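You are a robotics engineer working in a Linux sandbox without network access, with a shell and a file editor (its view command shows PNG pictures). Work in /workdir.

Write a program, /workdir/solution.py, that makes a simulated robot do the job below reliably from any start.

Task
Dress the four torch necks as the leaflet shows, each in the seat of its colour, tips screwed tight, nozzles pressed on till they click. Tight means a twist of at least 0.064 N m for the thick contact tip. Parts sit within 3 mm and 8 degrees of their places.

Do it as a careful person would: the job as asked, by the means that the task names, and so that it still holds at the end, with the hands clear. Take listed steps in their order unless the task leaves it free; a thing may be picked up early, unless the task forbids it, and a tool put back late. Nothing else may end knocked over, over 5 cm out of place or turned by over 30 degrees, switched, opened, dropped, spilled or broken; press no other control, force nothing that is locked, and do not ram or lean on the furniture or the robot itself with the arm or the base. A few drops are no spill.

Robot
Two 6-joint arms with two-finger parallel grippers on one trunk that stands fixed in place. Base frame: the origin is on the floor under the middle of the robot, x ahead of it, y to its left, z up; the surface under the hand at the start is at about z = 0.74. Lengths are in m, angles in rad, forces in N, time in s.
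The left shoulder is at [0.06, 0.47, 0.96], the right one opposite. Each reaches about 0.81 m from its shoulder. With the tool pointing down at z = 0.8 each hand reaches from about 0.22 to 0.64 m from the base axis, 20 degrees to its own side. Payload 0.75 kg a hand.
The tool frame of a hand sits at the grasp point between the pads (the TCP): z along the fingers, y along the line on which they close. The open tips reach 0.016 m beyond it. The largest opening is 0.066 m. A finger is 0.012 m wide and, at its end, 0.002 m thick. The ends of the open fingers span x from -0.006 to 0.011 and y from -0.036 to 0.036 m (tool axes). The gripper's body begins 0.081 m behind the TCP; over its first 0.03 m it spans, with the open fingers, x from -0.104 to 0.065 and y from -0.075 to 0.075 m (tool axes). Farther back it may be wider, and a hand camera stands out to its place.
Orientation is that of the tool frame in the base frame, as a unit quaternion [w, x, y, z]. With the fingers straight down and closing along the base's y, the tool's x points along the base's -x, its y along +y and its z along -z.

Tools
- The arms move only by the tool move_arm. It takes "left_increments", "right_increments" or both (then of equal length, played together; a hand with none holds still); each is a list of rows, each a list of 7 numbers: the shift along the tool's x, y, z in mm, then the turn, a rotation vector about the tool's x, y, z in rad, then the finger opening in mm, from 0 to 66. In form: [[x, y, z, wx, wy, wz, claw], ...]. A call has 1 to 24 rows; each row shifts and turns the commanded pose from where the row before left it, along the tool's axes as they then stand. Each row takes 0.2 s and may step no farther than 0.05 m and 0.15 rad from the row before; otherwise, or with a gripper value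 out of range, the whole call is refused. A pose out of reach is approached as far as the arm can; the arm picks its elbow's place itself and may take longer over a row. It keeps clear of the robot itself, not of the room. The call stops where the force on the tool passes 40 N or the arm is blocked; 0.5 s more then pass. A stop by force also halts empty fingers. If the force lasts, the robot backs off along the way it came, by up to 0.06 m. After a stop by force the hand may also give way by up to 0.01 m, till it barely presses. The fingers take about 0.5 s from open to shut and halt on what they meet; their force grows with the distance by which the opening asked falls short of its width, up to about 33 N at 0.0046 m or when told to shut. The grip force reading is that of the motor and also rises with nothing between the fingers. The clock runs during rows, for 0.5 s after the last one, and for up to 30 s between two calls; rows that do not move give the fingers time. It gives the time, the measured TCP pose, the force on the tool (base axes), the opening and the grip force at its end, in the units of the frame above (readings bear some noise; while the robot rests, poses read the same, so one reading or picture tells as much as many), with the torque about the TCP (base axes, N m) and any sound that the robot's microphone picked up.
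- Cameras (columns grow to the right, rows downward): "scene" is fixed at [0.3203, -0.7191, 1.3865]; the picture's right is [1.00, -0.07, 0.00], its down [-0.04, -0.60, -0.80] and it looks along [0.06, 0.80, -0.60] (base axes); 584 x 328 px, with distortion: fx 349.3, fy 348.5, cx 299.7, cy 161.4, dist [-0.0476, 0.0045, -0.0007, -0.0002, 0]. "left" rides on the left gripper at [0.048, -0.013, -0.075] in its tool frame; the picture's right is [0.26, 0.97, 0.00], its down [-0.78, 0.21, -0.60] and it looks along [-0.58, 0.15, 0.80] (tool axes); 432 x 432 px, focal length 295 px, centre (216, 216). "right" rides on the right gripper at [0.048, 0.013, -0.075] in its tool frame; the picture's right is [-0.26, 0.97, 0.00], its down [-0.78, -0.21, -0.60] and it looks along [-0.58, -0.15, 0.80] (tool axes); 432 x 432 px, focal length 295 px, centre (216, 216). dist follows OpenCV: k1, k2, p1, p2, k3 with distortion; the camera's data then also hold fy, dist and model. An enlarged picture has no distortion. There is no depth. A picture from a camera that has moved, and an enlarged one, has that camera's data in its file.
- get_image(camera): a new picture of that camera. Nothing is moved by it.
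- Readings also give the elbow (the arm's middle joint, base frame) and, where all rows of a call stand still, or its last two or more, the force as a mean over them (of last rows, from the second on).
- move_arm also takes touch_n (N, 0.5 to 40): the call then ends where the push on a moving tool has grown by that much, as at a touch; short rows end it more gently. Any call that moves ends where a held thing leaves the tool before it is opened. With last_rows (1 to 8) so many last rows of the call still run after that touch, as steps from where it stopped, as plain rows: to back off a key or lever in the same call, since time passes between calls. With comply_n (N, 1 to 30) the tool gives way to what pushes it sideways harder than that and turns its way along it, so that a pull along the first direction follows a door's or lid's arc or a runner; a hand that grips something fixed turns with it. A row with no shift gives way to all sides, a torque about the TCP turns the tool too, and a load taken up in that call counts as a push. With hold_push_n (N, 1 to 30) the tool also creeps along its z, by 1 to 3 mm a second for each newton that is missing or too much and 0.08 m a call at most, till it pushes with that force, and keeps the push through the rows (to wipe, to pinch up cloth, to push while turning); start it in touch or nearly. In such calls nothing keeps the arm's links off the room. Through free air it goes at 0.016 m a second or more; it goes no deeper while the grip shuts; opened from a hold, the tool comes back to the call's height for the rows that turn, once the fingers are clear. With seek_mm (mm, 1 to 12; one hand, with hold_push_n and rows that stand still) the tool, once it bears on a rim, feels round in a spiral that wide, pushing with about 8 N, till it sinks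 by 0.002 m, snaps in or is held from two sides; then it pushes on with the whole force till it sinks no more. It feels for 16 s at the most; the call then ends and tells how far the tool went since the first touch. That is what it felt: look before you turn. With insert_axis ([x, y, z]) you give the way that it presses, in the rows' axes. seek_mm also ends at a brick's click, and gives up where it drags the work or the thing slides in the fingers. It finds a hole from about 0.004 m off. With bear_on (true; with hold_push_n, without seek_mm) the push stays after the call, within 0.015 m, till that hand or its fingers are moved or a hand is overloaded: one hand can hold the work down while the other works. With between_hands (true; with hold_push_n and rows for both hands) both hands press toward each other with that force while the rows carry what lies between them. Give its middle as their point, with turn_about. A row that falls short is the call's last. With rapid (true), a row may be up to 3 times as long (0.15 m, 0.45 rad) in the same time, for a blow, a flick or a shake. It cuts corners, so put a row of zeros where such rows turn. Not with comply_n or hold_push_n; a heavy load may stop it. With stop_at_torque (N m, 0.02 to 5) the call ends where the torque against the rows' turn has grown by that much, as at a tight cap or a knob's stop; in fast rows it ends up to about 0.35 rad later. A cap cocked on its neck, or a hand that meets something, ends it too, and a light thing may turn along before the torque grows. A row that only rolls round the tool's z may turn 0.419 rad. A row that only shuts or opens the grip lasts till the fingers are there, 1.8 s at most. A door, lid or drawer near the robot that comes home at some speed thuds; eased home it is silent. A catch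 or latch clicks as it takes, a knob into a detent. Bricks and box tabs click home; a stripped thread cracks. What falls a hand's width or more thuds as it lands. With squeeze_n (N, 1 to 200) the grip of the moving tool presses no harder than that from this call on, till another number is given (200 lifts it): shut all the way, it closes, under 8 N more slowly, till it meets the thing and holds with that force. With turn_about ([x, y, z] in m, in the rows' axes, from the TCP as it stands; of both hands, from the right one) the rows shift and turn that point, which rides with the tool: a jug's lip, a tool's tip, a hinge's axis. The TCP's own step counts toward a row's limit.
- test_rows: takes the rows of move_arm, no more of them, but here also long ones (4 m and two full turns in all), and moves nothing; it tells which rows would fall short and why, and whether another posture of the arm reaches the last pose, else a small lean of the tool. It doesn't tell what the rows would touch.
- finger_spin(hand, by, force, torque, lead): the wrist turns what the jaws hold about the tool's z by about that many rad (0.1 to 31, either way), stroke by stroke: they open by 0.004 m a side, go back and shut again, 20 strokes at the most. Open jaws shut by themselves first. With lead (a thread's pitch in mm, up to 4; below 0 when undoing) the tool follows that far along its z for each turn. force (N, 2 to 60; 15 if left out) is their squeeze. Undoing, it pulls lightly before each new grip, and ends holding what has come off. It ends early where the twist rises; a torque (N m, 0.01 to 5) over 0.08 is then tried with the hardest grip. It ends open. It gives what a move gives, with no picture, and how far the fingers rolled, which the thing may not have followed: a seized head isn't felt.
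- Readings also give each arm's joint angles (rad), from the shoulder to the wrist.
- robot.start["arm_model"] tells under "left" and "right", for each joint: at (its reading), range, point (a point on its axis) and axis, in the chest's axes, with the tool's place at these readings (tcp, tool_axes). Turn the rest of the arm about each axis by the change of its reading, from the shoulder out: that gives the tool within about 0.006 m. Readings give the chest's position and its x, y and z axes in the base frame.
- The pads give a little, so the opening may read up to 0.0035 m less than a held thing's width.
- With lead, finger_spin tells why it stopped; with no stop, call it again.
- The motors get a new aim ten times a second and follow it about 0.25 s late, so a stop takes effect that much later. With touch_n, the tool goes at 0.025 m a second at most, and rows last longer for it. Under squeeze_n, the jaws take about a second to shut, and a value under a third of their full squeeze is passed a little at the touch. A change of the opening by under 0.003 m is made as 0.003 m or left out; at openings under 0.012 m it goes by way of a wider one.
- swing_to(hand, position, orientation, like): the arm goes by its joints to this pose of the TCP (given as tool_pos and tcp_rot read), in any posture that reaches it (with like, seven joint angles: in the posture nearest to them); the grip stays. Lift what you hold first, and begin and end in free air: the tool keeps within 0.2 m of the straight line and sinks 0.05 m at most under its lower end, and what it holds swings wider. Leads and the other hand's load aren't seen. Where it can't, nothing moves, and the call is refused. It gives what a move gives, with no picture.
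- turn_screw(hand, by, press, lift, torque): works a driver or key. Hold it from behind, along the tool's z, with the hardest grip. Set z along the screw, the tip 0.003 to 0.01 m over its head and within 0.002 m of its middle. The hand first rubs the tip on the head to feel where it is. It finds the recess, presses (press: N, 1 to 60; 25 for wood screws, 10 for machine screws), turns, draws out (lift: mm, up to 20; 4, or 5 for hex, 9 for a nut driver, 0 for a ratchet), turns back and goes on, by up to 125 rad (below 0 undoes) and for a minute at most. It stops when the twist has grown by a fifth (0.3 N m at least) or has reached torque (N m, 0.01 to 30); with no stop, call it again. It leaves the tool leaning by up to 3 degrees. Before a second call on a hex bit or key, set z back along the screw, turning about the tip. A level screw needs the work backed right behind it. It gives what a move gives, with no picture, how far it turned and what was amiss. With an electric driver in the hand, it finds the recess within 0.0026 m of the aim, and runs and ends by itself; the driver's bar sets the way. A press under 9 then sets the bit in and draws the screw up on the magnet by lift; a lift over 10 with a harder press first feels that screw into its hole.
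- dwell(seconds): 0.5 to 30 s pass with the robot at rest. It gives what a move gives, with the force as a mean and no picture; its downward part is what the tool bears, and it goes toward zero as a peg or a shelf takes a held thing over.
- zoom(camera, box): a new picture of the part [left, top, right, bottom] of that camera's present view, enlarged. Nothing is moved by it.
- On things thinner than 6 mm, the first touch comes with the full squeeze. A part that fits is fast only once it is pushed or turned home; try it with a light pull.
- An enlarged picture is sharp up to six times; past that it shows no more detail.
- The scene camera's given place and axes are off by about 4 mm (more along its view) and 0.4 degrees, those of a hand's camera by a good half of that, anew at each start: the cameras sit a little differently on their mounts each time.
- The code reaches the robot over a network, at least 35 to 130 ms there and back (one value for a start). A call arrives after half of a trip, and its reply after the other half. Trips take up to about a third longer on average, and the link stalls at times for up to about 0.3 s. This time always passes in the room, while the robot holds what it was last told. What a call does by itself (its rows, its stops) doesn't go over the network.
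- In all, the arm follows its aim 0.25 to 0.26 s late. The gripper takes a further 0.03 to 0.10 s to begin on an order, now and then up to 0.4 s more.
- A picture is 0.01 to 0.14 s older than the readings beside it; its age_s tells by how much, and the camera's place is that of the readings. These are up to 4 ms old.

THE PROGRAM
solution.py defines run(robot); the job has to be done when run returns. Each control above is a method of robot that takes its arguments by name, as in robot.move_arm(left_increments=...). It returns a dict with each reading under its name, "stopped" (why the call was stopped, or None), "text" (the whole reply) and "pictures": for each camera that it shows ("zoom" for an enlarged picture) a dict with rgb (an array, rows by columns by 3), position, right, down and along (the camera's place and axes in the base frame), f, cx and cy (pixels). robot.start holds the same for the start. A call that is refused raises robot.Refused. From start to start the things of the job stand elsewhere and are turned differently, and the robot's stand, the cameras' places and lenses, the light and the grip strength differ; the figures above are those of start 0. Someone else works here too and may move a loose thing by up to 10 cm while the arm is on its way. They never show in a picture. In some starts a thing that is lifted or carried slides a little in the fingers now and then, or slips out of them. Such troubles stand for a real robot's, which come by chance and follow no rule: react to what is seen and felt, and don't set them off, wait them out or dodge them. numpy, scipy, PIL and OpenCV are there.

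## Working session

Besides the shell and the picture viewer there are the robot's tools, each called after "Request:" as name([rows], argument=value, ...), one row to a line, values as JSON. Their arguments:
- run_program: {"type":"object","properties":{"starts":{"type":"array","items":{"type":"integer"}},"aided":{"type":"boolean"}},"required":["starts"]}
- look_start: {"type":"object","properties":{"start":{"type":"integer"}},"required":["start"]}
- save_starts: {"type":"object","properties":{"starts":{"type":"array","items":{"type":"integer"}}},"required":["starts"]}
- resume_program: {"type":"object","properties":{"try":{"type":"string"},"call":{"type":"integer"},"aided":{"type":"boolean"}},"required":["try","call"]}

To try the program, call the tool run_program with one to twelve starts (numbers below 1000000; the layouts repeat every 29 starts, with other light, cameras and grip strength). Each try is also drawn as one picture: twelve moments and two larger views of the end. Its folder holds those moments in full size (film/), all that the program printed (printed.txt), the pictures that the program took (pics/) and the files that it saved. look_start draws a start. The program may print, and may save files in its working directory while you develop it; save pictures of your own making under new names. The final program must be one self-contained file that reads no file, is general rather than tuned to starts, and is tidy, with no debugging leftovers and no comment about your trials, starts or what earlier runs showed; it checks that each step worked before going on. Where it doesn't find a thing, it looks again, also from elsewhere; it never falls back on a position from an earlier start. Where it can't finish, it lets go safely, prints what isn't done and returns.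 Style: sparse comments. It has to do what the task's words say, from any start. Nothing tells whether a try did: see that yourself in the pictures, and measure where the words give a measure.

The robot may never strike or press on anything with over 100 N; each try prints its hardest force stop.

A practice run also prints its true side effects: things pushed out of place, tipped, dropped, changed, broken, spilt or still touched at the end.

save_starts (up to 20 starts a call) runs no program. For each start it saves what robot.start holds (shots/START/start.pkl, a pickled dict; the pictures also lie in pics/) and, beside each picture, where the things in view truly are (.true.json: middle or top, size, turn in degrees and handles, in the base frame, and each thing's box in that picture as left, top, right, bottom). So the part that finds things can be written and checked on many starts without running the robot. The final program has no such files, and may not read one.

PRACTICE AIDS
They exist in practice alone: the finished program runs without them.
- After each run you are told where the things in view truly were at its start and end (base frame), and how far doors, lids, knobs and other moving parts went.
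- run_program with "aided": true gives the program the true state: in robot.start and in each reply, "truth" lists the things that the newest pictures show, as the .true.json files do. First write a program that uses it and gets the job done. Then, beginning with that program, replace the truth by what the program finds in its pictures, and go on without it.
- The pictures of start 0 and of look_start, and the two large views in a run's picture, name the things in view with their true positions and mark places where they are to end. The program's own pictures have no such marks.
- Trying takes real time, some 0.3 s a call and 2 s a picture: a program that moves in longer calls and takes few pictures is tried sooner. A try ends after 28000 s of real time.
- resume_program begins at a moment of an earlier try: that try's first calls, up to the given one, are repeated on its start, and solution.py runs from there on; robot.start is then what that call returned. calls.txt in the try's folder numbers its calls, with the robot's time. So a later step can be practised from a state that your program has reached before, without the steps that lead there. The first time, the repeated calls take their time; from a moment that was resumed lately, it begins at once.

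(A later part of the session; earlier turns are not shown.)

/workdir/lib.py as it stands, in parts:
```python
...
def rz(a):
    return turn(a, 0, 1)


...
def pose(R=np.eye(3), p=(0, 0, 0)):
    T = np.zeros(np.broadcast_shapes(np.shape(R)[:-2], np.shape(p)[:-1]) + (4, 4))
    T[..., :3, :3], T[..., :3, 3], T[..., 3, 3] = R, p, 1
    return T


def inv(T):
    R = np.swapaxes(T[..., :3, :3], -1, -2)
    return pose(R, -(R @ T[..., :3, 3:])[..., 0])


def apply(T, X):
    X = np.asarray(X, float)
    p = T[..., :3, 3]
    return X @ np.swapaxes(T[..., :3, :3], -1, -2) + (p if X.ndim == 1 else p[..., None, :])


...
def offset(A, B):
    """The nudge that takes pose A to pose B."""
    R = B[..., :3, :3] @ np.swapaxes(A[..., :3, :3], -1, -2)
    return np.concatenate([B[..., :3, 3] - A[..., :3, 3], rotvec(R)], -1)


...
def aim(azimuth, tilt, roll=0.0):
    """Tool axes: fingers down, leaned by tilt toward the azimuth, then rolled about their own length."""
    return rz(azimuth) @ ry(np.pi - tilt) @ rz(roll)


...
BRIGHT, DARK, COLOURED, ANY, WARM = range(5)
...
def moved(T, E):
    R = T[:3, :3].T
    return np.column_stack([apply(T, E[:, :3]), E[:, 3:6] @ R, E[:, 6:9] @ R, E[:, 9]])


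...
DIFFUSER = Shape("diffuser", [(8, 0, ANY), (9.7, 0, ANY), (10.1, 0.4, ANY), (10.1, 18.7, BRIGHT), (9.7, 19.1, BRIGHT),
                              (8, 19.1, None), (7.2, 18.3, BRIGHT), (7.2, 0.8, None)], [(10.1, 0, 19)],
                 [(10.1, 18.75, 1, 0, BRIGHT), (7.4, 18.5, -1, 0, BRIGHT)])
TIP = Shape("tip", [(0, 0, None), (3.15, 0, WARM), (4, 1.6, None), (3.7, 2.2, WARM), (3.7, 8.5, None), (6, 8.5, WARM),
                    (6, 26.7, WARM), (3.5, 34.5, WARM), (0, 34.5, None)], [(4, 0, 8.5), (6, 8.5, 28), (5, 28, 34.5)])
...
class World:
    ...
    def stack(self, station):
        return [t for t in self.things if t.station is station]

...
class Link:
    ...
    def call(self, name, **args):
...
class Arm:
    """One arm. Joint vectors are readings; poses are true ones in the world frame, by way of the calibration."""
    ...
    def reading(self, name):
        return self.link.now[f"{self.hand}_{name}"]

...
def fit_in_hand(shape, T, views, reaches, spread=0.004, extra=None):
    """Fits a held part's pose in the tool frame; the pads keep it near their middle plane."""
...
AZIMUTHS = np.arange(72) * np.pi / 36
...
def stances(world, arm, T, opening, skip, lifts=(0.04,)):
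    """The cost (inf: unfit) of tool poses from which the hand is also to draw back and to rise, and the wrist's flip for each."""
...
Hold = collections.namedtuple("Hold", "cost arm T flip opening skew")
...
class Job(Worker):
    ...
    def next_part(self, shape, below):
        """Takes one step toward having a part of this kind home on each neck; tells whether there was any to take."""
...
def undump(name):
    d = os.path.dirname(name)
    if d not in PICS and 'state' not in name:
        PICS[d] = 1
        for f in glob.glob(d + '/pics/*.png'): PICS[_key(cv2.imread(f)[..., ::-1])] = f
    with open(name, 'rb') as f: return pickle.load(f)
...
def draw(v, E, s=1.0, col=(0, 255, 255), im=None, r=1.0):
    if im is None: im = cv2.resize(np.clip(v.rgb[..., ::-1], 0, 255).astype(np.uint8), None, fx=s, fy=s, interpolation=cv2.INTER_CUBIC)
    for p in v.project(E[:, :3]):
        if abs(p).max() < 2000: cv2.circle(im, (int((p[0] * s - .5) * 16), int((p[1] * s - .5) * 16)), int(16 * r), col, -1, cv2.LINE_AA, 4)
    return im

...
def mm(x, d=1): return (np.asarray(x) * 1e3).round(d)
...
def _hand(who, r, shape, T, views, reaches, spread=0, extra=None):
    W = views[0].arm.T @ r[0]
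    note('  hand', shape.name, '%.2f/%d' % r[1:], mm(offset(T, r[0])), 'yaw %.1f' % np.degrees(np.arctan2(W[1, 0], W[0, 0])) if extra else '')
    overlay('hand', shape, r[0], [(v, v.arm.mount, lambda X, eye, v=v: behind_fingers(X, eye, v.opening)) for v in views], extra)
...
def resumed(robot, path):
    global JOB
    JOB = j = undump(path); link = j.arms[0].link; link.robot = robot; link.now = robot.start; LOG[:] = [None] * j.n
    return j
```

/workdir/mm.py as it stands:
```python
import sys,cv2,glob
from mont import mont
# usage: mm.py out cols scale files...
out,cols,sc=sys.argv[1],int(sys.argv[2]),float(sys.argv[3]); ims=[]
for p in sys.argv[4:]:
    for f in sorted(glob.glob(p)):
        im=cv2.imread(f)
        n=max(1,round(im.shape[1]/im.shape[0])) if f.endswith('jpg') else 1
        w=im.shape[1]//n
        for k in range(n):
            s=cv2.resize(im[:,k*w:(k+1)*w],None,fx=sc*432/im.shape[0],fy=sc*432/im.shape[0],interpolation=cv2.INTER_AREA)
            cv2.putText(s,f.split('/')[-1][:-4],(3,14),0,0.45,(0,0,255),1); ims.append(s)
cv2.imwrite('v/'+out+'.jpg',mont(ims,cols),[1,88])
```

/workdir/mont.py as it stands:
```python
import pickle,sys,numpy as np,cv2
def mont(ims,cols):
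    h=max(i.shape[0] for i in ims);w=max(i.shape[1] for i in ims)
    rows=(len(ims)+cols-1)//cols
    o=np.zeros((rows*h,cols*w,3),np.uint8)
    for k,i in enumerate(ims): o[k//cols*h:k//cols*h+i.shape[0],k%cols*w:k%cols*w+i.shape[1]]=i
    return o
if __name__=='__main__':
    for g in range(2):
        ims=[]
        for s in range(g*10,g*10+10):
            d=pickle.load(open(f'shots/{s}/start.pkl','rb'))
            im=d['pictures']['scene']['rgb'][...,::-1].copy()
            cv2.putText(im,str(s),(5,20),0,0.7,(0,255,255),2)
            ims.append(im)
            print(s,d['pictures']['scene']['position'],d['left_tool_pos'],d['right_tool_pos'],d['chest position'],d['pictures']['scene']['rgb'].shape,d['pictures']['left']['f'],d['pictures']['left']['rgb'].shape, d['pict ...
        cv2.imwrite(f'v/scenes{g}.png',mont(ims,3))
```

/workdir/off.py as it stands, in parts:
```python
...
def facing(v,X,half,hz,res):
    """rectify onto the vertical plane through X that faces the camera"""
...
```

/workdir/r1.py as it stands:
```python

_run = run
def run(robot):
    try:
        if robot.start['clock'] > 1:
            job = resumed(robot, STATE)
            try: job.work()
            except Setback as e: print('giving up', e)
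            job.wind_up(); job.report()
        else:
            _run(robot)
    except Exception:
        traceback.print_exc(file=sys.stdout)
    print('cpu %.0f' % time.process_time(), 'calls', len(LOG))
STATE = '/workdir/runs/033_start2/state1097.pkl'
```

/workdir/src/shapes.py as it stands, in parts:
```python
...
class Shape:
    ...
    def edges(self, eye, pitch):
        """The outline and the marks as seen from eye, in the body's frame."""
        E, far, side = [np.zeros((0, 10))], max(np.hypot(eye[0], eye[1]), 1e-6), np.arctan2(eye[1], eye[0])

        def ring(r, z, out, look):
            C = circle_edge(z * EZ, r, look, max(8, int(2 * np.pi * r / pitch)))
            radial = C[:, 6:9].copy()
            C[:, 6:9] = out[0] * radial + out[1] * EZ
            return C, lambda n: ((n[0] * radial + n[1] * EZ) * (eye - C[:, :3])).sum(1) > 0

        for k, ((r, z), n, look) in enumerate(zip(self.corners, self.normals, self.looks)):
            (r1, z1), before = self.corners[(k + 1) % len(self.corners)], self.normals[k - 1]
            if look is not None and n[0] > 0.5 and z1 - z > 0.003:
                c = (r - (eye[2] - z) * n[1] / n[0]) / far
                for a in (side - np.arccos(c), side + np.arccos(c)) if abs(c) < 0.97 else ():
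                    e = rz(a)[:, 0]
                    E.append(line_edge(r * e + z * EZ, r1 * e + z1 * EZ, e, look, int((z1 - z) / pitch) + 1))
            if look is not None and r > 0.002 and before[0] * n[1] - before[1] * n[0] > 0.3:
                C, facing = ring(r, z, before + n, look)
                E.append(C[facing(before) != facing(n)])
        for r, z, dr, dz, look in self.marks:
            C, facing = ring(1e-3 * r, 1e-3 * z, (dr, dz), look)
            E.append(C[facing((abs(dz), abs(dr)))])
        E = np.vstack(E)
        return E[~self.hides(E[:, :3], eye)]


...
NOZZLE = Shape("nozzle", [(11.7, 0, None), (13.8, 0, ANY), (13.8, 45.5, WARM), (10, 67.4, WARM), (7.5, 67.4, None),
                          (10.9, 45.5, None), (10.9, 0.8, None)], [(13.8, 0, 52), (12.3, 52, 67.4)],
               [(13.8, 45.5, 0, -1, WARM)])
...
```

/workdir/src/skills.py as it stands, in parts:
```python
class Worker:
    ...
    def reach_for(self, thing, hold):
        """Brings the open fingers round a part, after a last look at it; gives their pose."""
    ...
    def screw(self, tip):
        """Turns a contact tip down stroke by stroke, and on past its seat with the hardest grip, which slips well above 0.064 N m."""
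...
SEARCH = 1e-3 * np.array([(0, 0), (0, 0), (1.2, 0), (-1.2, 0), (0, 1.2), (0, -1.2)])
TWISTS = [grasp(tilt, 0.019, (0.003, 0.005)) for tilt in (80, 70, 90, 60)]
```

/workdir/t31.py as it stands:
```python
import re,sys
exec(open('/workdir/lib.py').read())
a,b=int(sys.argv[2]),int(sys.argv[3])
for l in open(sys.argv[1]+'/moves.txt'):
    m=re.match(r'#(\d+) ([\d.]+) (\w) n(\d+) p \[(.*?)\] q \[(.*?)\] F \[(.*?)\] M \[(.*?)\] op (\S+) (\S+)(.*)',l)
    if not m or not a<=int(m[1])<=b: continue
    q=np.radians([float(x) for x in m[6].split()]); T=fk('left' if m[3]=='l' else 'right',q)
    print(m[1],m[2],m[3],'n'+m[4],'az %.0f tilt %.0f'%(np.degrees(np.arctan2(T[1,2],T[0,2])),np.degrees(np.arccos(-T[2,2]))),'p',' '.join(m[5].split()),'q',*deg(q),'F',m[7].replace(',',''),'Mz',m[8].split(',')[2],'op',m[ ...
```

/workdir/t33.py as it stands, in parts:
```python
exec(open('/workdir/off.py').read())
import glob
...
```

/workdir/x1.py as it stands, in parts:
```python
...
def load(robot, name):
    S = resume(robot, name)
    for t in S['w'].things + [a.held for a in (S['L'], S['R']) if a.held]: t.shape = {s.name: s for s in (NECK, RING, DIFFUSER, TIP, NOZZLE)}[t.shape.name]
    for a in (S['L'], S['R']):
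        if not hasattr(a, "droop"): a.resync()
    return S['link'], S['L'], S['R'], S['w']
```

```bash
cd /workdir; ls runs | tail -1; cut -c1-150 runs/$(ls runs | tail -1)/notes.txt | head -150
```

```text
034_start2
#1097 1816 TAKE tip [-67. 128. 746.] left cost 0.0 tilt 20 az -81 op 19 skew 0.0 q [-35  35 103 -32  32  67]
#1101 1826   table tip 0.66/98 [-0.   0.  17.1]
#1109 1836   width 10.6
#1110 1836   hand tip 0.75/56 [-0.7  0.3  1.4  2.9 -0.5  8. ] 
#1110 1836 PUT tip the white seat left az 280 q [ -19   53  101 -129   97  155]
#1115 1843   hand tip 0.58/114 [  0.6  -0.4  -2.9  -5.8  55.8 -14.6] 
#1115 1843   locate target 0.88/206 [0.  0.5 1. ]
#1121 1850   sink [-0.4  0.1 -3.5] F [-4.7, 0.6, 6.3] op 0.0106
#1121 1850   letgo [  0. 108. 877.] err [-0.4  0.6  6. ] op 0.0106 clicks 0
#1125 1853   locate target 0.84/269 [ 0.  -0.1  0.8]
#1125 1853   confirm tip 0.80/140 proud 5.35 home False
#1125 1853 SCREW the white seat
#1130 1865   locate target 0.76/286 [-1.2 -0.5  0.4]
#1130 1865   confirm tip 0.90/174 proud 5.23 home False
#1170 1954   locate target 0.78/259 [1.  1.2 0.6]
#1170 1954   confirm tip 0.87/156 proud 3.2 home False
#1205 2038   locate target 0.76/284 [-0.5  0.8  0.4]
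#1205 2038   confirm tip 0.98/130 proud 1.2 home False
#1238 2118   locate target 0.77/289 [-0.5  0.7  0.5]
#1238 2118   confirm tip 0.98/128 proud 0.4 home False
#1239 2120 TAKE nozzle [-220.  110.  754.] left cost 0.0 tilt 10 az 61 op 35 skew 0.0 q [-62  32 107   8  49  47]
#1242 2127   table nozzle 0.72/244 [-0.4  0.2  3.4]
#1253 2139   width 27.4
#1254 2139   hand nozzle 0.67/246 [ -1.   -0.    2.5   0.3 -15.8  -1.5] 
#1254 2139 PUT nozzle the white seat left az 320 q [-37  31 124  -1 -52  -3]
#1258 2146   hand nozzle 0.81/377 [ 1.6 -0.1 -2.4  1.4 40.7 -8.4] 
#1258 2146   locate target 1.00/90 [ 0.3 -0.6  0.5]
#1262 2151   sink [-0.7 -0.2 -6.9] F [-4.5, 1.6, 0.6] op 0.0274
#1267 2157   letgo [  0. 108. 847.] err [ 0.7 -1.   0.8] op 0.0274 clicks 1
#1271 2160   locate target 0.80/116 [ 1.1 -0.3  0.6]
#1271 2160   confirm nozzle 0.67/488 proud 0.05 home True
#1271 2160 TAKE nozzle [-131. -178.  754.] right cost 0.0 tilt 10 az -75 op 35 skew 0.0 q [ 50  36  99  -6  50 -46]
#1274 2170   table nozzle 0.50/244 [  -8.5   -1.4 -149.3]
#1281 2178   width 27.4
#1282 2178   hand nozzle 0.66/234 [ -0.4  -0.6  -0.4   4.8  19.2 -28.9] 
#1282 2178 PUT nozzle the red seat right az 25 q [ 57  41 100  48 -52 -22]
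#1286 2183   hand nozzle 0.82/363 [ 0.5  0.2 -0.4 -1.  -6.9  6.1] 
#1286 2183   locate target 1.00/82 [-0.4  1.  -0.3]
#1293 2191   sink [-0.6 -0.4 -4.1] F [-1.4, -2.1, 0.1] op 0.0274
#1298 2198   letgo [  0. -36. 847.] err [-1.   0.3  0.8] op 0.027 clicks 1
#1302 2200   locate target 0.93/152 [ 0.6  1.2 -0.4]
#1302 2200   confirm nozzle 0.56/488 proud 1.04 home True
#1302 2200 TAKE nozzle [-201. -203.  754.] right cost 0.0 tilt 35 az -89 op 35 skew 0.0 q [ 61  42  95 -13  74 -18]
#1304 2207   table nozzle 0.80/245 [0.5 0.1 9.1]
#1313 2217   width 27.4
#1314 2217   hand nozzle 0.79/235 [-0.1  0.1 -0.4 -1.7  9.9  2.5] 
#1314 2217 PUT nozzle the blue seat right az 20 q [ 60  46  69 -62  35  89]
#1318 2223   hand nozzle 0.78/331 [ 0.6  0.  -0.3 -0.3 38.4  0.5] 
#1318 2223   locate target 0.99/98 [-0.8  0.8 -0.1]
#1322 2228   sink [-0.5 -0.9 -6.2] F [-3.1, -6.6, -0.5] op 0.0274
#1327 2235   letgo [  0.  36. 847.] err [-1.7  0.1  0.8] op 0.0274 clicks 2
#1331 2238   locate target 0.89/219 [-0.8  0.8 -0.3]
#1331 2238   confirm nozzle 0.69/492 proud 0.59 home True
#1331 2238 TAKE nozzle [  91. -153.  754.] right cost 0.0 tilt 8 az -7 op 35 skew 0.0 q [34 63 43 -1 67 95]
#1333 2243   table nozzle 0.39/249 [ -6.4  -6.5 148.9]
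#1342 2253   width 26.6
#1343 2253   hand nozzle 0.58/226 [ -2.4   0.3   1.3   0.7 -11.5   8.3] 
#1343 2253 PUT nozzle the green seat right az 40 q [ 40  43 117  -1 -75   3]
#1348 2261   hand nozzle 0.57/390 [ -0.1  -0.8  -0.6  -1.6  18.  -19.4] 
#1348 2261   locate target 1.00/86 [-0.2  0.8  0.1]
#1356 2270   sink [-0.5 -0.9 -5.5] F [-1.6, -0.9, 1.4] op 0.0266
#1362 2278   letgo [   0. -108.  847.] err [-0.2  0.7 -2.6] op 0.0266 clicks 3
#1366 2280   locate target 0.75/257 [-0.1  0.7 -0.2]
#1366 2280   confirm nozzle 0.65/404 proud 0.67 home True
#1370 2290   locate target 0.94/222 [ 0.7 -0.   0.3]
#1370 2290   confirm nozzle 0.57/500 proud 0.19 home True
#1373 2292   locate target 0.98/225 [ 0.3 -0.3 -0.3]
#1373 2292   confirm nozzle 0.72/494 proud 0.6 home True
#1377 2301   locate target 0.88/218 [ 0.2  1.  -0. ]
#1377 2301   confirm nozzle 0.75/496 proud 0.11 home True
#1380 2304   locate target 0.98/216 [0.1 1.  0.2]
#1380 2304   confirm nozzle 0.78/494 proud 0.36 home True
#1380 2304 RECOVER
```

View /workdir/runs/034_start2/film.png

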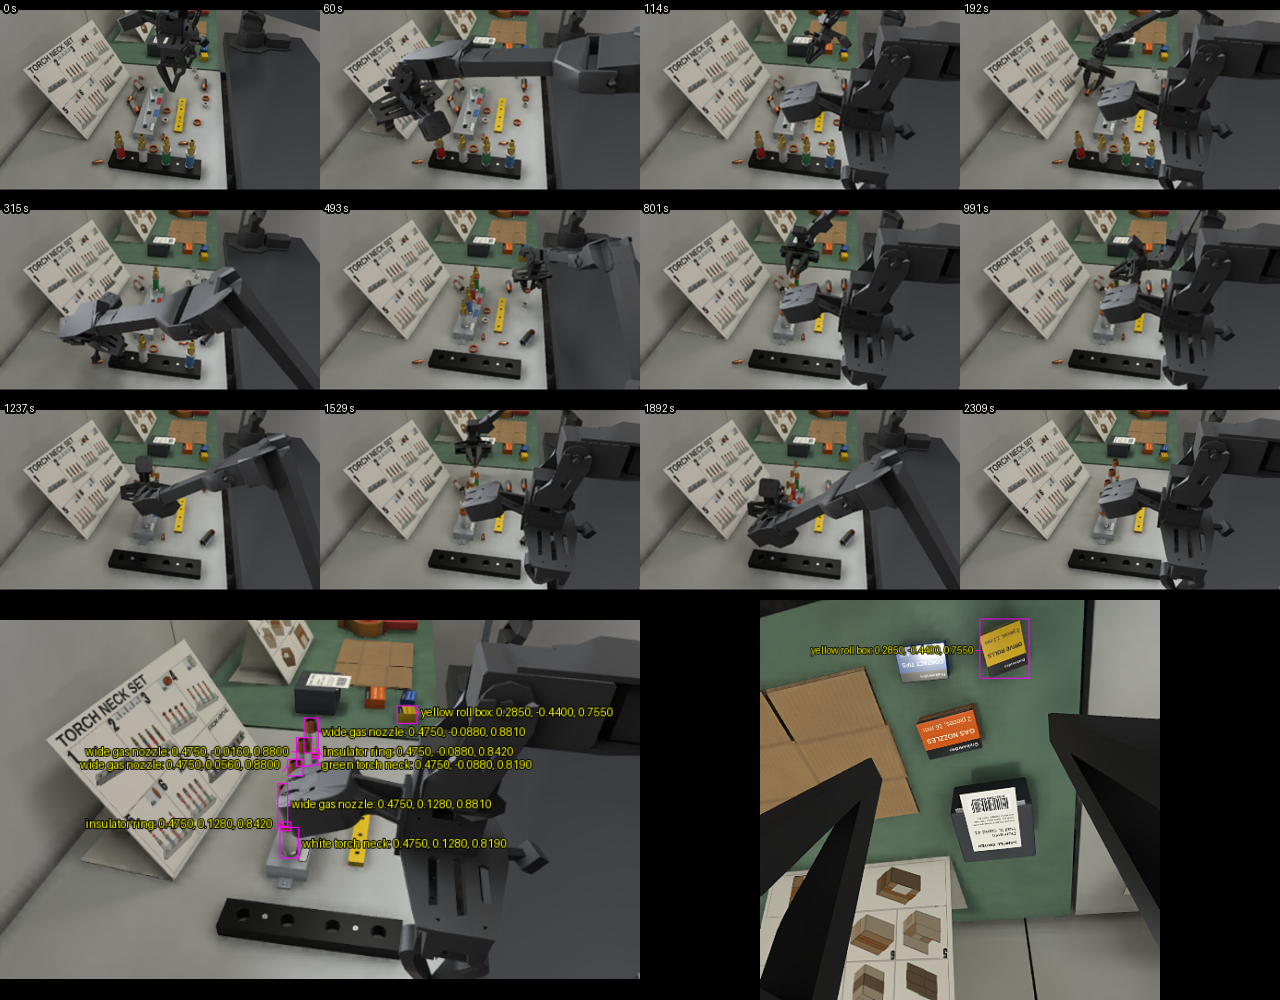

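```bash
cd /workdir && python t31.py runs/034_start2 1205 1270 | cut -c1-150; grep heard runs/034_start2/moves.txt | sed 's/.*heard/heard/'; ls shots/0 shots/0/pics; python -c "
import json;d=json.load(open('/workdir/shots/0/pics/000_scene.true.json'));print(str(d)[:600])"
```

```text
1206 2041.3 l n2 az 27 tilt 77 p -3.8 106.7 901.3 q -60 45 84 -98 -79 50 F -1.0 4.2 2.5 Mz  0.07 op 0.0106 12.7  : 12 
1207 2046.8 l n24 az -89 tilt 81 p -0.9 111.5 900.5 q -17 41 95 84 -72 -48 F -5.7 0.8 1.8 Mz  0.1 op 0.0106 12.3   
1208 2047.9 l n2 az -96 tilt 82 p -0.2 110.5 900.7 q -16 44 88 90 -77 -52 F -5.9 1.8 1.8 Mz  0.1 op 0.0106 12.1   
1209 2049.1 l n2 az -96 tilt 82 p -0.2 111.5 900.6 q -16 44 87 90 -77 -52 F -6.6 1.1 1.6 Mz  0.12 op 0.0258 0.0  : 200 
1210 2054.5 l n24 az 21 tilt 77 p -4. 108.1 902.3 q -59 42 92 -93 -74 46 F -3.5 4.8 1.4 Mz  -0.08 op 0.0258 0.0   
1211 2055.5 l n2 az 27 tilt 76 p -3.5 107.1 903.4 q -60 45 84 -99 -79 50 F -3.0 6.4 1.7 Mz  -0.09 op 0.0258 0.0   
1212 2056.5 l n2 az 27 tilt 77 p -4.1 106.3 899.9 q -60 46 84 -98 -79 50 F 0.4 -0.6 1.3 Mz  -0.03 op 0.0258 0.1   
1213 2058.5 l n2 az 27 tilt 76 p -4.3 106.7 899.5 q -60 45 84 -99 -79 50 F 0.2 -0.8 0.7 Mz  0.08 op 0.0106 12.5  : 12 
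1214 2063.9 l n24 az -89 tilt 81 p -0.3 110.6 899.6 q -17 41 94 84 -72 -47 F -5.7 0.4 0.7 Mz  0.13 op 0.0084 16.2   
1215 2064.9 l n2 az -96 tilt 82 p -0.4 110.1 899.9 q -16 44 88 89 -77 -51 F -6.9 1.1 2.0 Mz  0.17 op 0.0084 16.1   
1216 2065.9 l n2 az -97 tilt 82 p 0.6 111.5 899.9 q -16 44 87 90 -77 -52 F -6.7 2.0 2.3 Mz  0.1 op 0.0262 0.1  : 200 
1217 2071.3 l n24 az 20 tilt 77 p -4.9 107.8 901.3 q -59 42 92 -92 -73 46 F -3.5 5.6 2.1 Mz  -0.07 op 0.0262 0.0   
1218 2072.3 l n2 az 27 tilt 76 p -4.6 106.8 900.9 q -60 45 85 -98 -79 49 F -3.9 5.9 1.3 Mz  -0.08 op 0.0262 0.0   
1219 2073.5 l n2 az 27 tilt 77 p -4.9 107.2 900.8 q -60 45 85 -98 -79 49 F -2.5 5.7 1.0 Mz  -0.07 op 0.0103 33.1  : 200 
1220 2078.9 l n24 az -89 tilt 81 p -2. 108.5 900.7 q -17 41 95 83 -71 -47 F -4.0 -1.7 1.9 Mz  0.15 op 0.0076 33.1   
1221 2079.9 l n2 az -97 tilt 82 p -2. 107.8 900.8 q -17 44 88 89 -77 -51 F -6.1 -2.3 2.0 Mz  0.19 op 0.0072 33.9   
1222 2081.1 l n2 az -96 tilt 82 p 0.6 113. 899.6 q -16 44 87 90 -77 -52 F -6.0 -0.1 2.3 Mz  0.06 op 0.0262 0.1  : 200 
1223 2086.5 l n24 az 21 tilt 77 p -5. 107. 901. q -59 42 92 -93 -74 46 F -2.9 5.6 1.8 Mz  -0.04 op 0.0262 0.1   
1224 2087.6 l n2 az 27 tilt 76 p -4.7 106.9 900.9 q -60 45 85 -98 -79 50 F -3.7 6.1 2.3 Mz  -0.09 op 0.0262 0.0   
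1225 2088.8 l n2 az 28 tilt 76 p -5.1 106.8 901.1 q -60 45 84 -99 -79 50 F -2.6 6.8 2.1 Mz  -0.08 op 0.0106 32.8  : 200 
1226 2094.2 l n24 az -89 tilt 81 p -1.1 108.7 901.1 q -17 41 94 83 -71 -47 F -5.3 -0.4 1.8 Mz  0.19 op 0.0076 33.2   
1227 2095.2 l n2 az -96 tilt 82 p -2. 108. 900.9 q -17 44 88 89 -77 -51 F -5.7 -1.5 2.6 Mz  0.18 op 0.0076 33.5   
1228 2096.4 l n2 az -96 tilt 82 p 1.1 113.1 900.4 q -16 44 88 90 -77 -51 F -4.2 1.1 1.0 Mz  0.09 op 0.0266 0.0  : 200 
1229 2101.8 l n24 az 21 tilt 77 p -4. 107.7 901.3 q -59 42 92 -93 -74 46 F -2.9 5.3 1.9 Mz  -0.04 op 0.0266 0.0   
1230 2102.8 l n2 az 27 tilt 77 p -3.9 107.2 900.9 q -60 45 85 -98 -79 50 F -2.7 6.2 1.9 Mz  -0.07 op 0.0266 0.1   
1231 2104.0 l n2 az 28 tilt 76 p -4. 107.2 900.2 q -60 45 84 -99 -79 50 F -0.3 0.4 1.0 Mz  0.09 op 0.0103 32.3  : 200 
1232 2109.4 l n24 az -90 tilt 82 p -1.6 108.6 900.1 q -17 41 95 83 -72 -47 F -3.9 -1.3 2.0 Mz  0.14 op 0.0076 32.9   
1233 2110.4 l n2 az -96 tilt 82 p -1.4 108. 899.9 q -17 44 88 89 -77 -51 F -5.9 0.3 2.0 Mz  0.23 op 0.0076 33.1   
1234 2111.4 l n2 az -96 tilt 82 p 0.7 111.4 899.5 q -16 44 87 90 -77 -52 F -5.2 1.5 1.2 Mz  0.09 op 0.0266 0.1  : 200 
1235 2116.8 l n24 az 20 tilt 76 p -3.5 107.3 900.9 q -59 42 92 -93 -73 46 F -2.8 5.1 1.4 Mz  -0.07 op 0.0266 0.0   
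1236 2117.8 l n2 az 27 tilt 76 p -3.4 106.5 900.1 q -60 45 85 -99 -79 50 F -3.2 5.8 1.7 Mz  -0.09 op 0.0266 0.1   
1239 2119.6 l n4 az 27 tilt 76 p -43.8 88.1 909.8 q -65 44 86 -102 -83 50 F 3.3 -5.4 -2.8 Mz  -0.15 op 0.0266 0.2   
1240 2125.6 l n24 az -108 tilt 11 p -237.8 27.6 798.9 q -63 29 102 -11 42 48 F 2.3 -5.2 -2.8 Mz  0.09 op 0.0543 0.0   
1241 2127.1 l n4 az 77 tilt 9 p -222. 104.2 801.4 q -63 27 106 7 55 47 F 2.3 -3.5 -2.3 Mz  0.03 op 0.0543 0.0   
1243 2128.6 l n2 az 76 tilt 9 p -221.9 104.5 801.5 q -63 26 106 7 55 47 F 1.6 -4.7 -2.7 Mz  0.05 op 0.0426 0.0  : 200 
1244 2129.8 l n3 az 79 tilt 9 p -220.6 109.7 771.6 q -62 30 106 7 51 47 F -0.9 -0.8 2.5 Mz  0.07 op 0.0426 0.0   
1245 2130.8 l n2 az 80 tilt 10 p -221.3 111. 771.5 q -63 30 106 7 51 47 F 0.5 -2.4 -3.2 Mz  0.0 op 0.0426 0.1   
1246 2131.8 l n2 az 78 tilt 9 p -219.3 108.3 773.5 q -62 30 106 8 51 47 F -0.1 0.6 -3.5 Mz  -0.04 op 0.0426 0.0   
1247 2132.8 l n2 az 80 tilt 10 p -220.8 110.3 772.9 q -62 30 106 7 51 47 F 0.6 -1.2 0.4 Mz  0.02 op 0.0426 0.0   
1248 2133.8 l n2 az 78 tilt 9 p -218. 111.7 758.9 q -62 32 107 8 48 47 F -0.8 -1.5 1.7 Mz  0.08 op 0.0426 0.1   
1249 2134.9 l n2 az 78 tilt 9 p -219.1 112.5 760.1 q -62 31 107 8 48 47 F 2.3 -3.7 -3.5 Mz  0.05 op 0.0426 0.1   
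1250 2135.9 l n2 az 78 tilt 9 p -219.1 112.7 757.4 q -62 32 107 8 48 47 F -2.2 3.7 1.5 Mz  0.01 op 0.0426 0.0   
1251 2136.9 l n2 az 76 tilt 8 p -218.7 109.8 759.3 q -62 32 107 7 48 48 F 1.5 -3.2 -3.5 Mz  0.07 op 0.0426 0.0   
1252 2138.1 l n2 az 75 tilt 8 p -219.2 109.3 759.5 q -62 32 107 8 48 48 F 2.9 -3.7 0.1 Mz  0.0 op 0.0274 32.9  : 200 
1253 2139.3 l n3 az 79 tilt 9 p -219.6 113.5 797.1 q -62 26 107 7 54 48 F -0.4 1.2 -4.5 Mz  0.06 op 0.0274 33.0   
1255 2144.6 l n22 az -37 tilt 77 p -5.6 111.4 957.6 q -37 17 123 0 -38 -4 F 0.6 0.2 1.1 Mz  -0.01 op 0.0274 33.0   
1256 2145.6 l n2 az -37 tilt 77 p -6.5 113.1 949.6 q -37 18 124 0 -40 -4 F 0.7 -1.8 0.2 Mz  0.01 op 0.0274 32.6   
1259 2147.2 l n3 az -36 tilt 79 p -3.9 111.4 918.3 q -37 25 124 -1 -48 -2 F -3.8 3.4 1.5 Mz  0.02 op 0.0274 32.9   
1260 2148.2 l n2 az -37 tilt 80 p -4.2 110.1 919.8 q -37 25 124 -1 -49 -2 F -3.0 1.8 -1.3 Mz  0.03 op 0.0274 33.3   
1261 2149.2 l n2 az -36 tilt 80 p -3.5 110.6 919.7 q -37 25 124 -1 -49 -2 F -1.2 0.2 -0.9 Mz  -0.03 op 0.0274 32.9   
1262 2150.7 l n4 az -37 tilt 79 p -4.5 110.4 909. q -37 26 124 -1 -49 -2 F -4.5 1.6 0.6 Mz  0.03 op 0.0274 32.8   
1263 2152.1 l n4 az -37 tilt 78 p -5.7 110.5 899.3 q -37 27 124 0 -49 -3 F -3.7 2.4 1.3 Mz  0.02 op 0.0274 33.5   
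1264 2153.5 l n4 az -37 tilt 79 p -1.6 108.4 888. q -37 30 123 0 -52 -2 F -3.5 3.3 5.3 Mz  -0.03 op 0.0274 32.8   
1265 2154.9 l n4 az -37 tilt 79 p -2.6 107.9 885.6 q -37 31 123 0 -52 -2 F 0.5 -0.8 12.3 Mz  0.07 op 0.0274 32.9   
1266 2156.1 l n3 az -37 tilt 78 p -3.1 110.3 880.3 q -37 31 123 0 -52 -3 F 0.4 -0.5 15.0 Mz  -0.02 op 0.0274 33.5    heard: snap
1267 2157.3 l n3 az -37 tilt 78 p -3.2 110. 880.2 q -37 31 123 0 -52 -2 F -3.5 2.2 -0.5 Mz  0.03 op 0.0274 32.4   
1268 2158.5 l n2 az -37 tilt 78 p -3.3 109.5 880.5 q -37 31 123 0 -52 -2 F -1.7 -0.6 -0.8 Mz  0.04 op 0.0422 0.1  : 200 
1269 2159.9 l n4 az -37 tilt 79 p -34.4 137.8 892.8 q -36 26 132 0 -57 -2 F 1.8 -2.0 -3.6 Mz  0.03 op 0.0422 0.0   
heard: snap
heard: snap
heard: snap
heard: snap
shots/0:
pics
start.pkl

shots/0/pics:
000_left.json
000_left.png
000_left.true.json
000_right.json
000_right.png
000_right.true.json
000_scene.json
000_scene.png
000_scene.true.json
{'time_s': 0.0, 'things': [{'name': 'white torch neck', 'centre': [0.5, 0.265, 0.811], 'size': [0.028, 0.028, 0.134], 'yaw': -70.0, 'tilt': 0, 'foot_top_z': [0.744, 0.878], 'box': [329, 100, 339, 134]}, {'name': 'insulator ring', 'centre': [0.629, 0.141, 0.745], 'size': [0.03, 0.03, 0.01], 'yaw': 88.0, 'tilt': 0, 'foot_top_z': [0.74, 0.75], 'box': [374, 153, 384, 161]}, {'name': 'gas diffuser', 'centre': [0.594, -0.113, 0.749], 'size': [0.02, 0.02, 0.019], 'yaw': -132.0, 'tilt': 0, 'foot_top_z': [0.74, 0.759], 'box': [386, 209, 395, 219]}, {'name': 'blue torch neck', 'centre': [0.36, 0.265, 0.
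```

```bash
cd /workdir && sed -i 's/TWISTS = \[grasp(tilt, 0.019, (0.003, 0.005))/TWISTS = [grasp(tilt, 0.019, (0.003, 0.0085))/' src/skills.py && cat > r2.py <<'E'

def run(robot):
    job = resumed(robot, '/workdir/runs/033_start2/state1097.pkl')
    def yaw(arm):
        r = arm.link.call('get_image', camera=arm.hand)
        tr = r['truth']; tr = tr['things'] if isinstance(tr, dict) else tr
        return [(t['centre'][2], t['yaw']) for t in tr if 'tip' in t['name'] and t['centre'][1] > 0.11]
    try:
        job.next_part(TIP, DIFFUSER); job.next_part(TIP, DIFFUSER)
        tip = job.world.stack(job.world.seats[0])[-1]
        g = Arm.grip; n = [0]
        def grip(arm, o, squeeze=200):
            if o == 0:
                n[0] += 1
                if n[0] > 9: print('stroke', n[0], squeeze, yaw(arm))
            elif n[0] > 9: print('   end op', arm.reading('opening'), 'Mz', arm.reading('wrist_torque')[2])
            return g(arm, o, squeeze)
        Arm.grip = grip
        job.screw(tip); Arm.grip = g
        arm = job.arms[0]
        T = tip.T @ pose(rz(AZIMUTHS)) @ pose(aim(0, 0), (0, 0, 0.019 + 0.009)) @ pose(p=(-0.003, 0, 0))
        cost, flip = stances(job.world, arm, T, 0.024, [tip]); k = cost.argmin(); print('cost', cost[k])
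        job.reach_for(tip, Hold(0, arm, T[k], flip[k], 0.022, 0))
        print('before', yaw(arm))
        for tq, f in ((0.064, 15), (0.08, 15), (0.08, 30)):
            r = arm.link.call('finger_spin', hand='left', by=1.0, force=f, torque=tq, lead=1.25)
            print(tq, f, [l for l in r['text'].splitlines() if not l.startswith(('left_', 'right_', 'chest', 'clock', 'truth'))][:3], yaw(arm))
    except Exception:
        traceback.print_exc(file=sys.stdout)
E
./mk r2.py
```

```text
(no output)
```

Request:
resume_program(try="033_start2", call=1097, aided=true)

```text
start 2: the program ran to its end; ended at 2219 s after 157 calls; force stops 0; side effects: tn tip2 is still touched; picture: runs/035_start2/film.png
truly, at the start (base frame, m): white torch neck middle [0.45, 0.265, 0.811], turned -70.0 degrees; insulator ring middle [0.294, 0.054, 0.745], turned 19.0 degrees; gas diffuser middle [0.309, -0.252, 0.749], turned -55.0 degrees; blue torch neck middle [0.31, 0.265, 0.811], turned -125.0 degrees; insulator ring middle [0.415, 0.007, 0.745], turned -100.0 degrees; gas diffuser middle [0.325, -0.311, 0.749], turned 38.0 degrees; red torch neck middle [0.52, 0.265, 0.811], turned -30.0 degrees; insulator ring middle [0.432, 0.202, 0.745], turned -157.0 degrees; gas diffuser middle [0.412, 0.071, 0.749], turned 173.0 degrees; green torch neck middle [0.38, 0.265, 0.811], turned -90.0 degrees; insulator ring middle [0.265, -0.097, 0.745], turned -54.0 degrees; gas diffuser middle [0.266, -0.047, 0.749], turned -13.0 degrees; thick contact tip middle [0.595, 0.282, 0.746], turned -159.0 degrees; wide gas nozzle middle [0.571, -0.047, 0.754], turned -93.0 degrees; thick contact tip middle [0.569, -0.208, 0.746], turned -33.0 degrees; wide gas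 nozzle middle [0.274, -0.183, 0.754], turned -88.0 degrees
truly, at the end (base frame, m): white torch neck middle [0.473, 0.129, 0.82], turned -90.0 degrees; gas diffuser middle [0.475, 0.056, 0.873], turned -56.0 degrees; blue torch neck middle [0.475, 0.056, 0.819], turned 90.0 degrees; insulator ring middle [0.475, -0.016, 0.842], turned -106.0 degrees; red torch neck middle [0.475, -0.016, 0.819], turned 88.0 degrees; insulator ring middle [0.472, 0.13, 0.843], turned -87.0 degrees; green torch neck middle [0.475, -0.088, 0.819], turned 89.0 degrees; insulator ring middle [0.475, 0.056, 0.842], turned -29.0 degrees; gas diffuser middle [0.47, 0.131, 0.874], turned 0.0 degrees; thick contact tip middle [0.475, 0.056, 0.895], turned 134.0 degrees; wide gas nozzle middle [0.341, -0.159, 0.754], turned -171.0 degrees; wide gas nozzle middle [0.274, -0.183, 0.754], turned -88.0 degrees; thick contact tip middle [0.47, 0.131, 0.895], turned 117.0 degrees; wide gas nozzle middle [0.256, 0.131, 0.754], turned -29.0 degrees; leaflet middle [0.741, -0.018, 0.873], turned -96.0 degrees; yellow roll box middle [0.285, -0.44, 0.755], turned -82.0 degrees
stroke 10 12 []
   end op 0.0114 Mz 0.11
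stroke 11 12 []
   end op 0.0114 Mz 0.06
stroke 12 12 []
   end op 0.011 Mz 0.2
stroke 13 200 []
   end op 0.0106 Mz 0.15
stroke 14 200 []
   end op 0.0106 Mz 0.13
stroke 15 200 []
   end op 0.0106 Mz 0.11
cost 0.12798970513972197
before []
0.064 15 ['stops so far: 2, the hardest at 40 N', 'fingers rolled: 0.419', 'strokes: 2'] []
0.08 15 ['stops so far: 2, the hardest at 40 N', 'fingers rolled: 0.89', 'strokes: 3'] []
0.08 30 ['stops so far: 2, the hardest at 40 N', 'fingers rolled: 0.0', 'strokes: 0'] []
```

```bash
cd /workdir; cut -c1-420 runs/$(ls runs | tail -1)/printed.txt | head -40
```

```text
stroke 10 12 []
   end op 0.0114 Mz 0.11
stroke 11 12 []
   end op 0.0114 Mz 0.06
stroke 12 12 []
   end op 0.011 Mz 0.2
stroke 13 200 []
   end op 0.0106 Mz 0.15
stroke 14 200 []
   end op 0.0106 Mz 0.13
stroke 15 200 []
   end op 0.0106 Mz 0.11
cost 0.12798970513972197
before []
0.064 15 ['stops so far: 2, the hardest at 40 N', 'fingers rolled: 0.419', 'strokes: 2'] []
0.08 15 ['stops so far: 2, the hardest at 40 N', 'fingers rolled: 0.89', 'strokes: 3'] []
0.08 30 ['stops so far: 2, the hardest at 40 N', 'fingers rolled: 0.0', 'strokes: 0'] []
```

```bash
cd /workdir && ls runs/035_start2/pics | tail -12; tail -8 runs/035_start2/moves.txt | cut -c1-620; f=$(ls runs/035_start2/pics/*true* 2>/dev/null | tail -1); [ -n "$f" ] && cut -c1-700 $f | head -20
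```

```text
1304_zoom.json
1304_zoom.png
1309_left.json
1309_left.png
1317_left.json
1317_left.png
1319_left.json
1319_left.png
1321_left.json
1321_left.png
1323_left.json
1323_left.png
#1246 2125.8 l n2 p [  1.2 107.1 903.3] q [-37.7  42.1  55.3  -3.8  84.7  -0.7] F [-7.7, 5.8, -0.5] M [0.01, 0.02, 0.01] op 0.0296 0.1  
#1247 2126.8 l n2 p [  2.5 105.5 906.9] q [-37.7  42.1  54.6  -3.9  85.   -0.7] F [-2.5, 2.2, -3.0] M [0.04, -0.07, 0.04] op 0.0296 0.0  
#1249 2141.7 l n0 p [  1.9 103.2 902.2] q [-37.9  42.2  55.4  -3.7  83.7  48.6] F [-1.2, 1.3, 0.3] M [-0.07, -0.01, 0.0] op 0.019 0.0 {'hand': 'left', 'by': 1.0, 'force': 15, 'torque': 0.064, 'lead': 1.25} the twist at the wrist rose to the torque asked for
    stops so far: 2, the hardest at 40 N | fingers rolled: 0.419 | strokes: 2 | stopped: the twist at the wrist rose to the torque asked for
#1251 2216.2 l n0 p [  3.8 102.1 898.3] q [-38.3  42.8  55.1  -2.7  82.6 175.2] F [-0.9, 1.3, -0.7] M [-0.05, -0.04, -0.06] op 0.0 13.5 {'hand': 'left', 'by': 1.0, 'force': 15, 'torque': 0.08, 'lead': 1.25} the grip shut on nothing
    stops so far: 2, the hardest at 40 N | fingers rolled: 0.89 | strokes: 3 | stopped: the grip shut on nothing
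#1253 2218.4 l n0 p [  3.9 102.2 898.4] q [-38.3  42.8  55.   -2.7  82.6 175.2] F [-0.7, 1.9, -1.2] M [-0.03, -0.01, -0.01] op 0.0 13.6 {'hand': 'left', 'by': 1.0, 'force': 30, 'torque': 0.08, 'lead': 1.25} the jaws are shut, and hold nothing
    stops so far: 2, the hardest at 40 N | fingers rolled: 0.0 | strokes: 0 | stopped: the jaws are shut, and hold nothing
```

```bash
cd /workdir && R=runs/034_start2; python mm.py a 4 0.75 $R/f1274_table*.jpg $R/f1333_table*.jpg $R/f1343_hand.jpg $R/f1242_table*.jpg $R/f1348_hand.jpg $R/f1302_confirm.jpg $R/f1366_confirm.jpg $R/f1370_confirm.jpg
```

```text
(no output)
```

View /workdir/v/a.jpg

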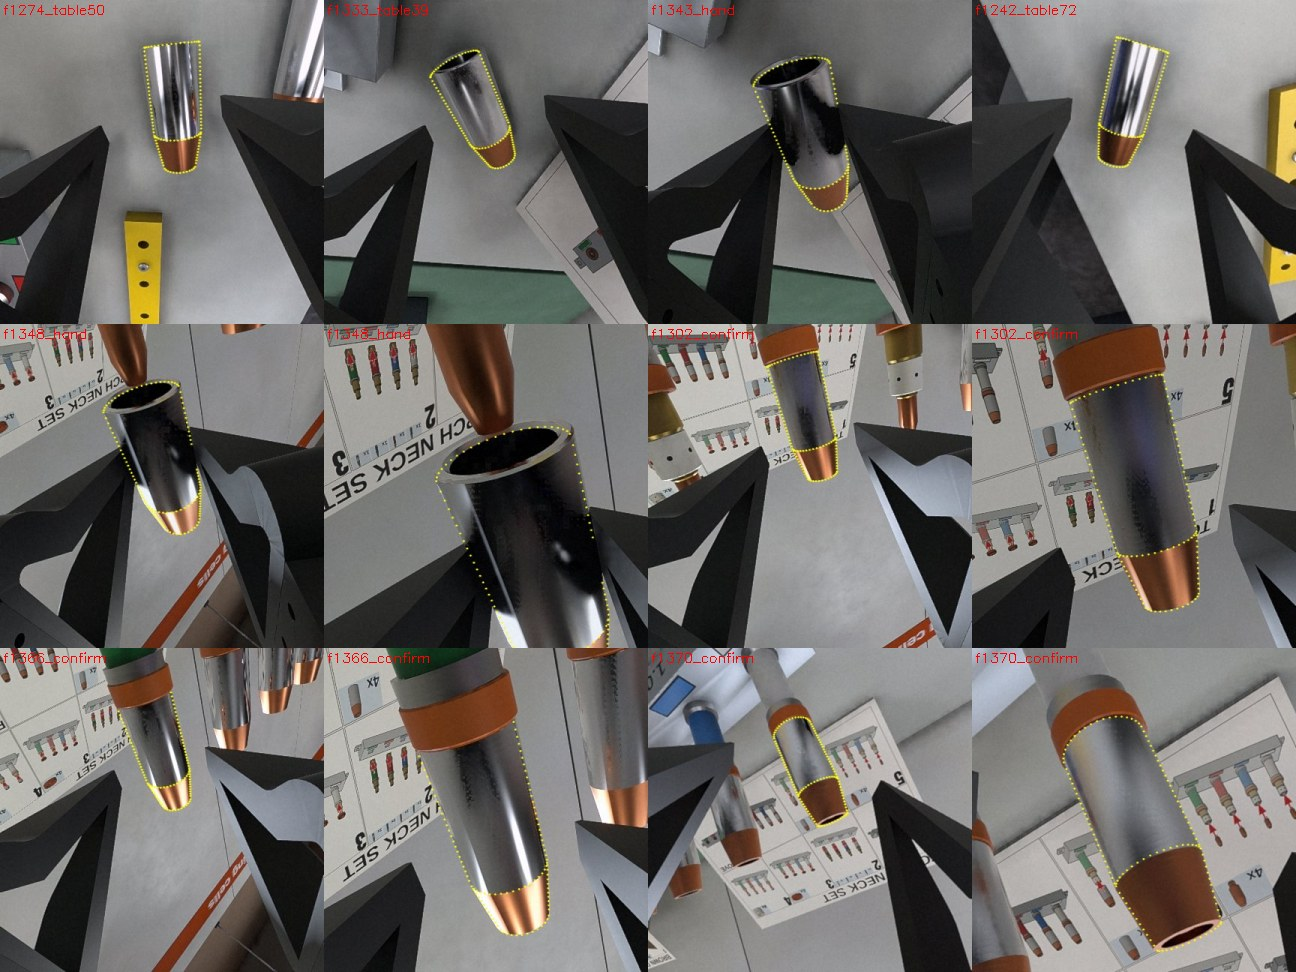

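```bash
cd /workdir && python t33.py | tail -10 | cut -d'|' -f2 | tr '\n' ' '; cat > t37.py <<'E'
exec(open('/workdir/off.py').read())
import glob
ims=[]
old=NOZZLE.marks
for f in sorted(glob.glob('runs/034_start2/f*_hand.pkl'))[2:]:
    shape,T,views,w=undump(f); r=[]
    for marks in (old, old+[(11.5,0,-1,0,BRIGHT)], old+[(11.5,0,-1,0,BRIGHT),(13.7,0,1,0,ANY)]):
        NOZZLE.marks=marks
        P,s,n=fit_in_hand(NOZZLE,T,views,(5,2.5,1,0.5)); r.append('%.2f/%d %s'%(s,n,mm(offset(T,P)[:3])))
    print(f[-14:-9],*r)
    if len(views)>1:
        v=views[1]; v.T=v.arm.mount; E=moved(P,NOZZLE.edges(apply(inv(P),v.T[:3,3]),0.002)); ims.append(draw(v,E,1,r=0.7))
cv2.imwrite('v/a.jpg',mont(ims,4),[1,90])
E
python - <<'E'
s=open('src/shapes.py').read()
s=s.replace("E.append(C[facing((abs(dz), abs(dr)))])","E.append(C[facing((abs(dz), abs(dr) if z else -1))])")
open('src/shapes.py','w').write(s)
E
./mk r1.py; python t37.py
```

```text
 absent noz 0.06/379 h-1.1  absent noz 0.20/329 h44.6  absent noz 0.30/344 h35.8  absent noz 0.21/300 h39.7  absent noz 0.21/354 h36.4  absent noz 0.13/352 h36.2  absent noz 0.19/410 h16.3  absent noz 0.20/407 h15.8  absent noz 0.15/426 h15.2  absent noz 0.12/243 h60.3 f1254 0.66/248 [-0.   0.   0.1] 0.58/320 [0.1 0.1 0.4] 0.62/406 [0.1 0.1 0.4]
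f1258 0.80/377 [ 0. -0.  0.] 0.73/521 [0.1 0.  0.4] 0.75/693 [0.1 0.1 0.5]
f1282 0.65/237 [-0.1 -0.1  0.2] 0.72/302 [ 0.5  0.  -0.6] 0.59/389 [ 0.3  0.  -0.1]
f1286 0.82/363 [ 0. -0.  0.] 0.72/509 [0.1 0.  0.1] 0.68/678 [ 0.2 -0.   0.2]
f1314 0.79/235 [ 0.  0. -0.] 0.79/235 [ 0.  0. -0.] 0.79/235 [ 0.  0. -0.]
f1318 0.78/331 [ 0. -0. -0.] 0.78/331 [ 0. -0. -0.] 0.78/331 [ 0. -0. -0.]
f1343 0.51/225 [0.  0.1 0.5] 0.51/301 [ 0.5 -0.7  1.6] 0.55/387 [ 0.5 -0.7  1.7]
f1348 0.57/390 [ 0. -0.  0.] 0.56/555 [ 1.  -0.1  0.9] 0.50/726 [ 0.5 -0.   0.8]
```

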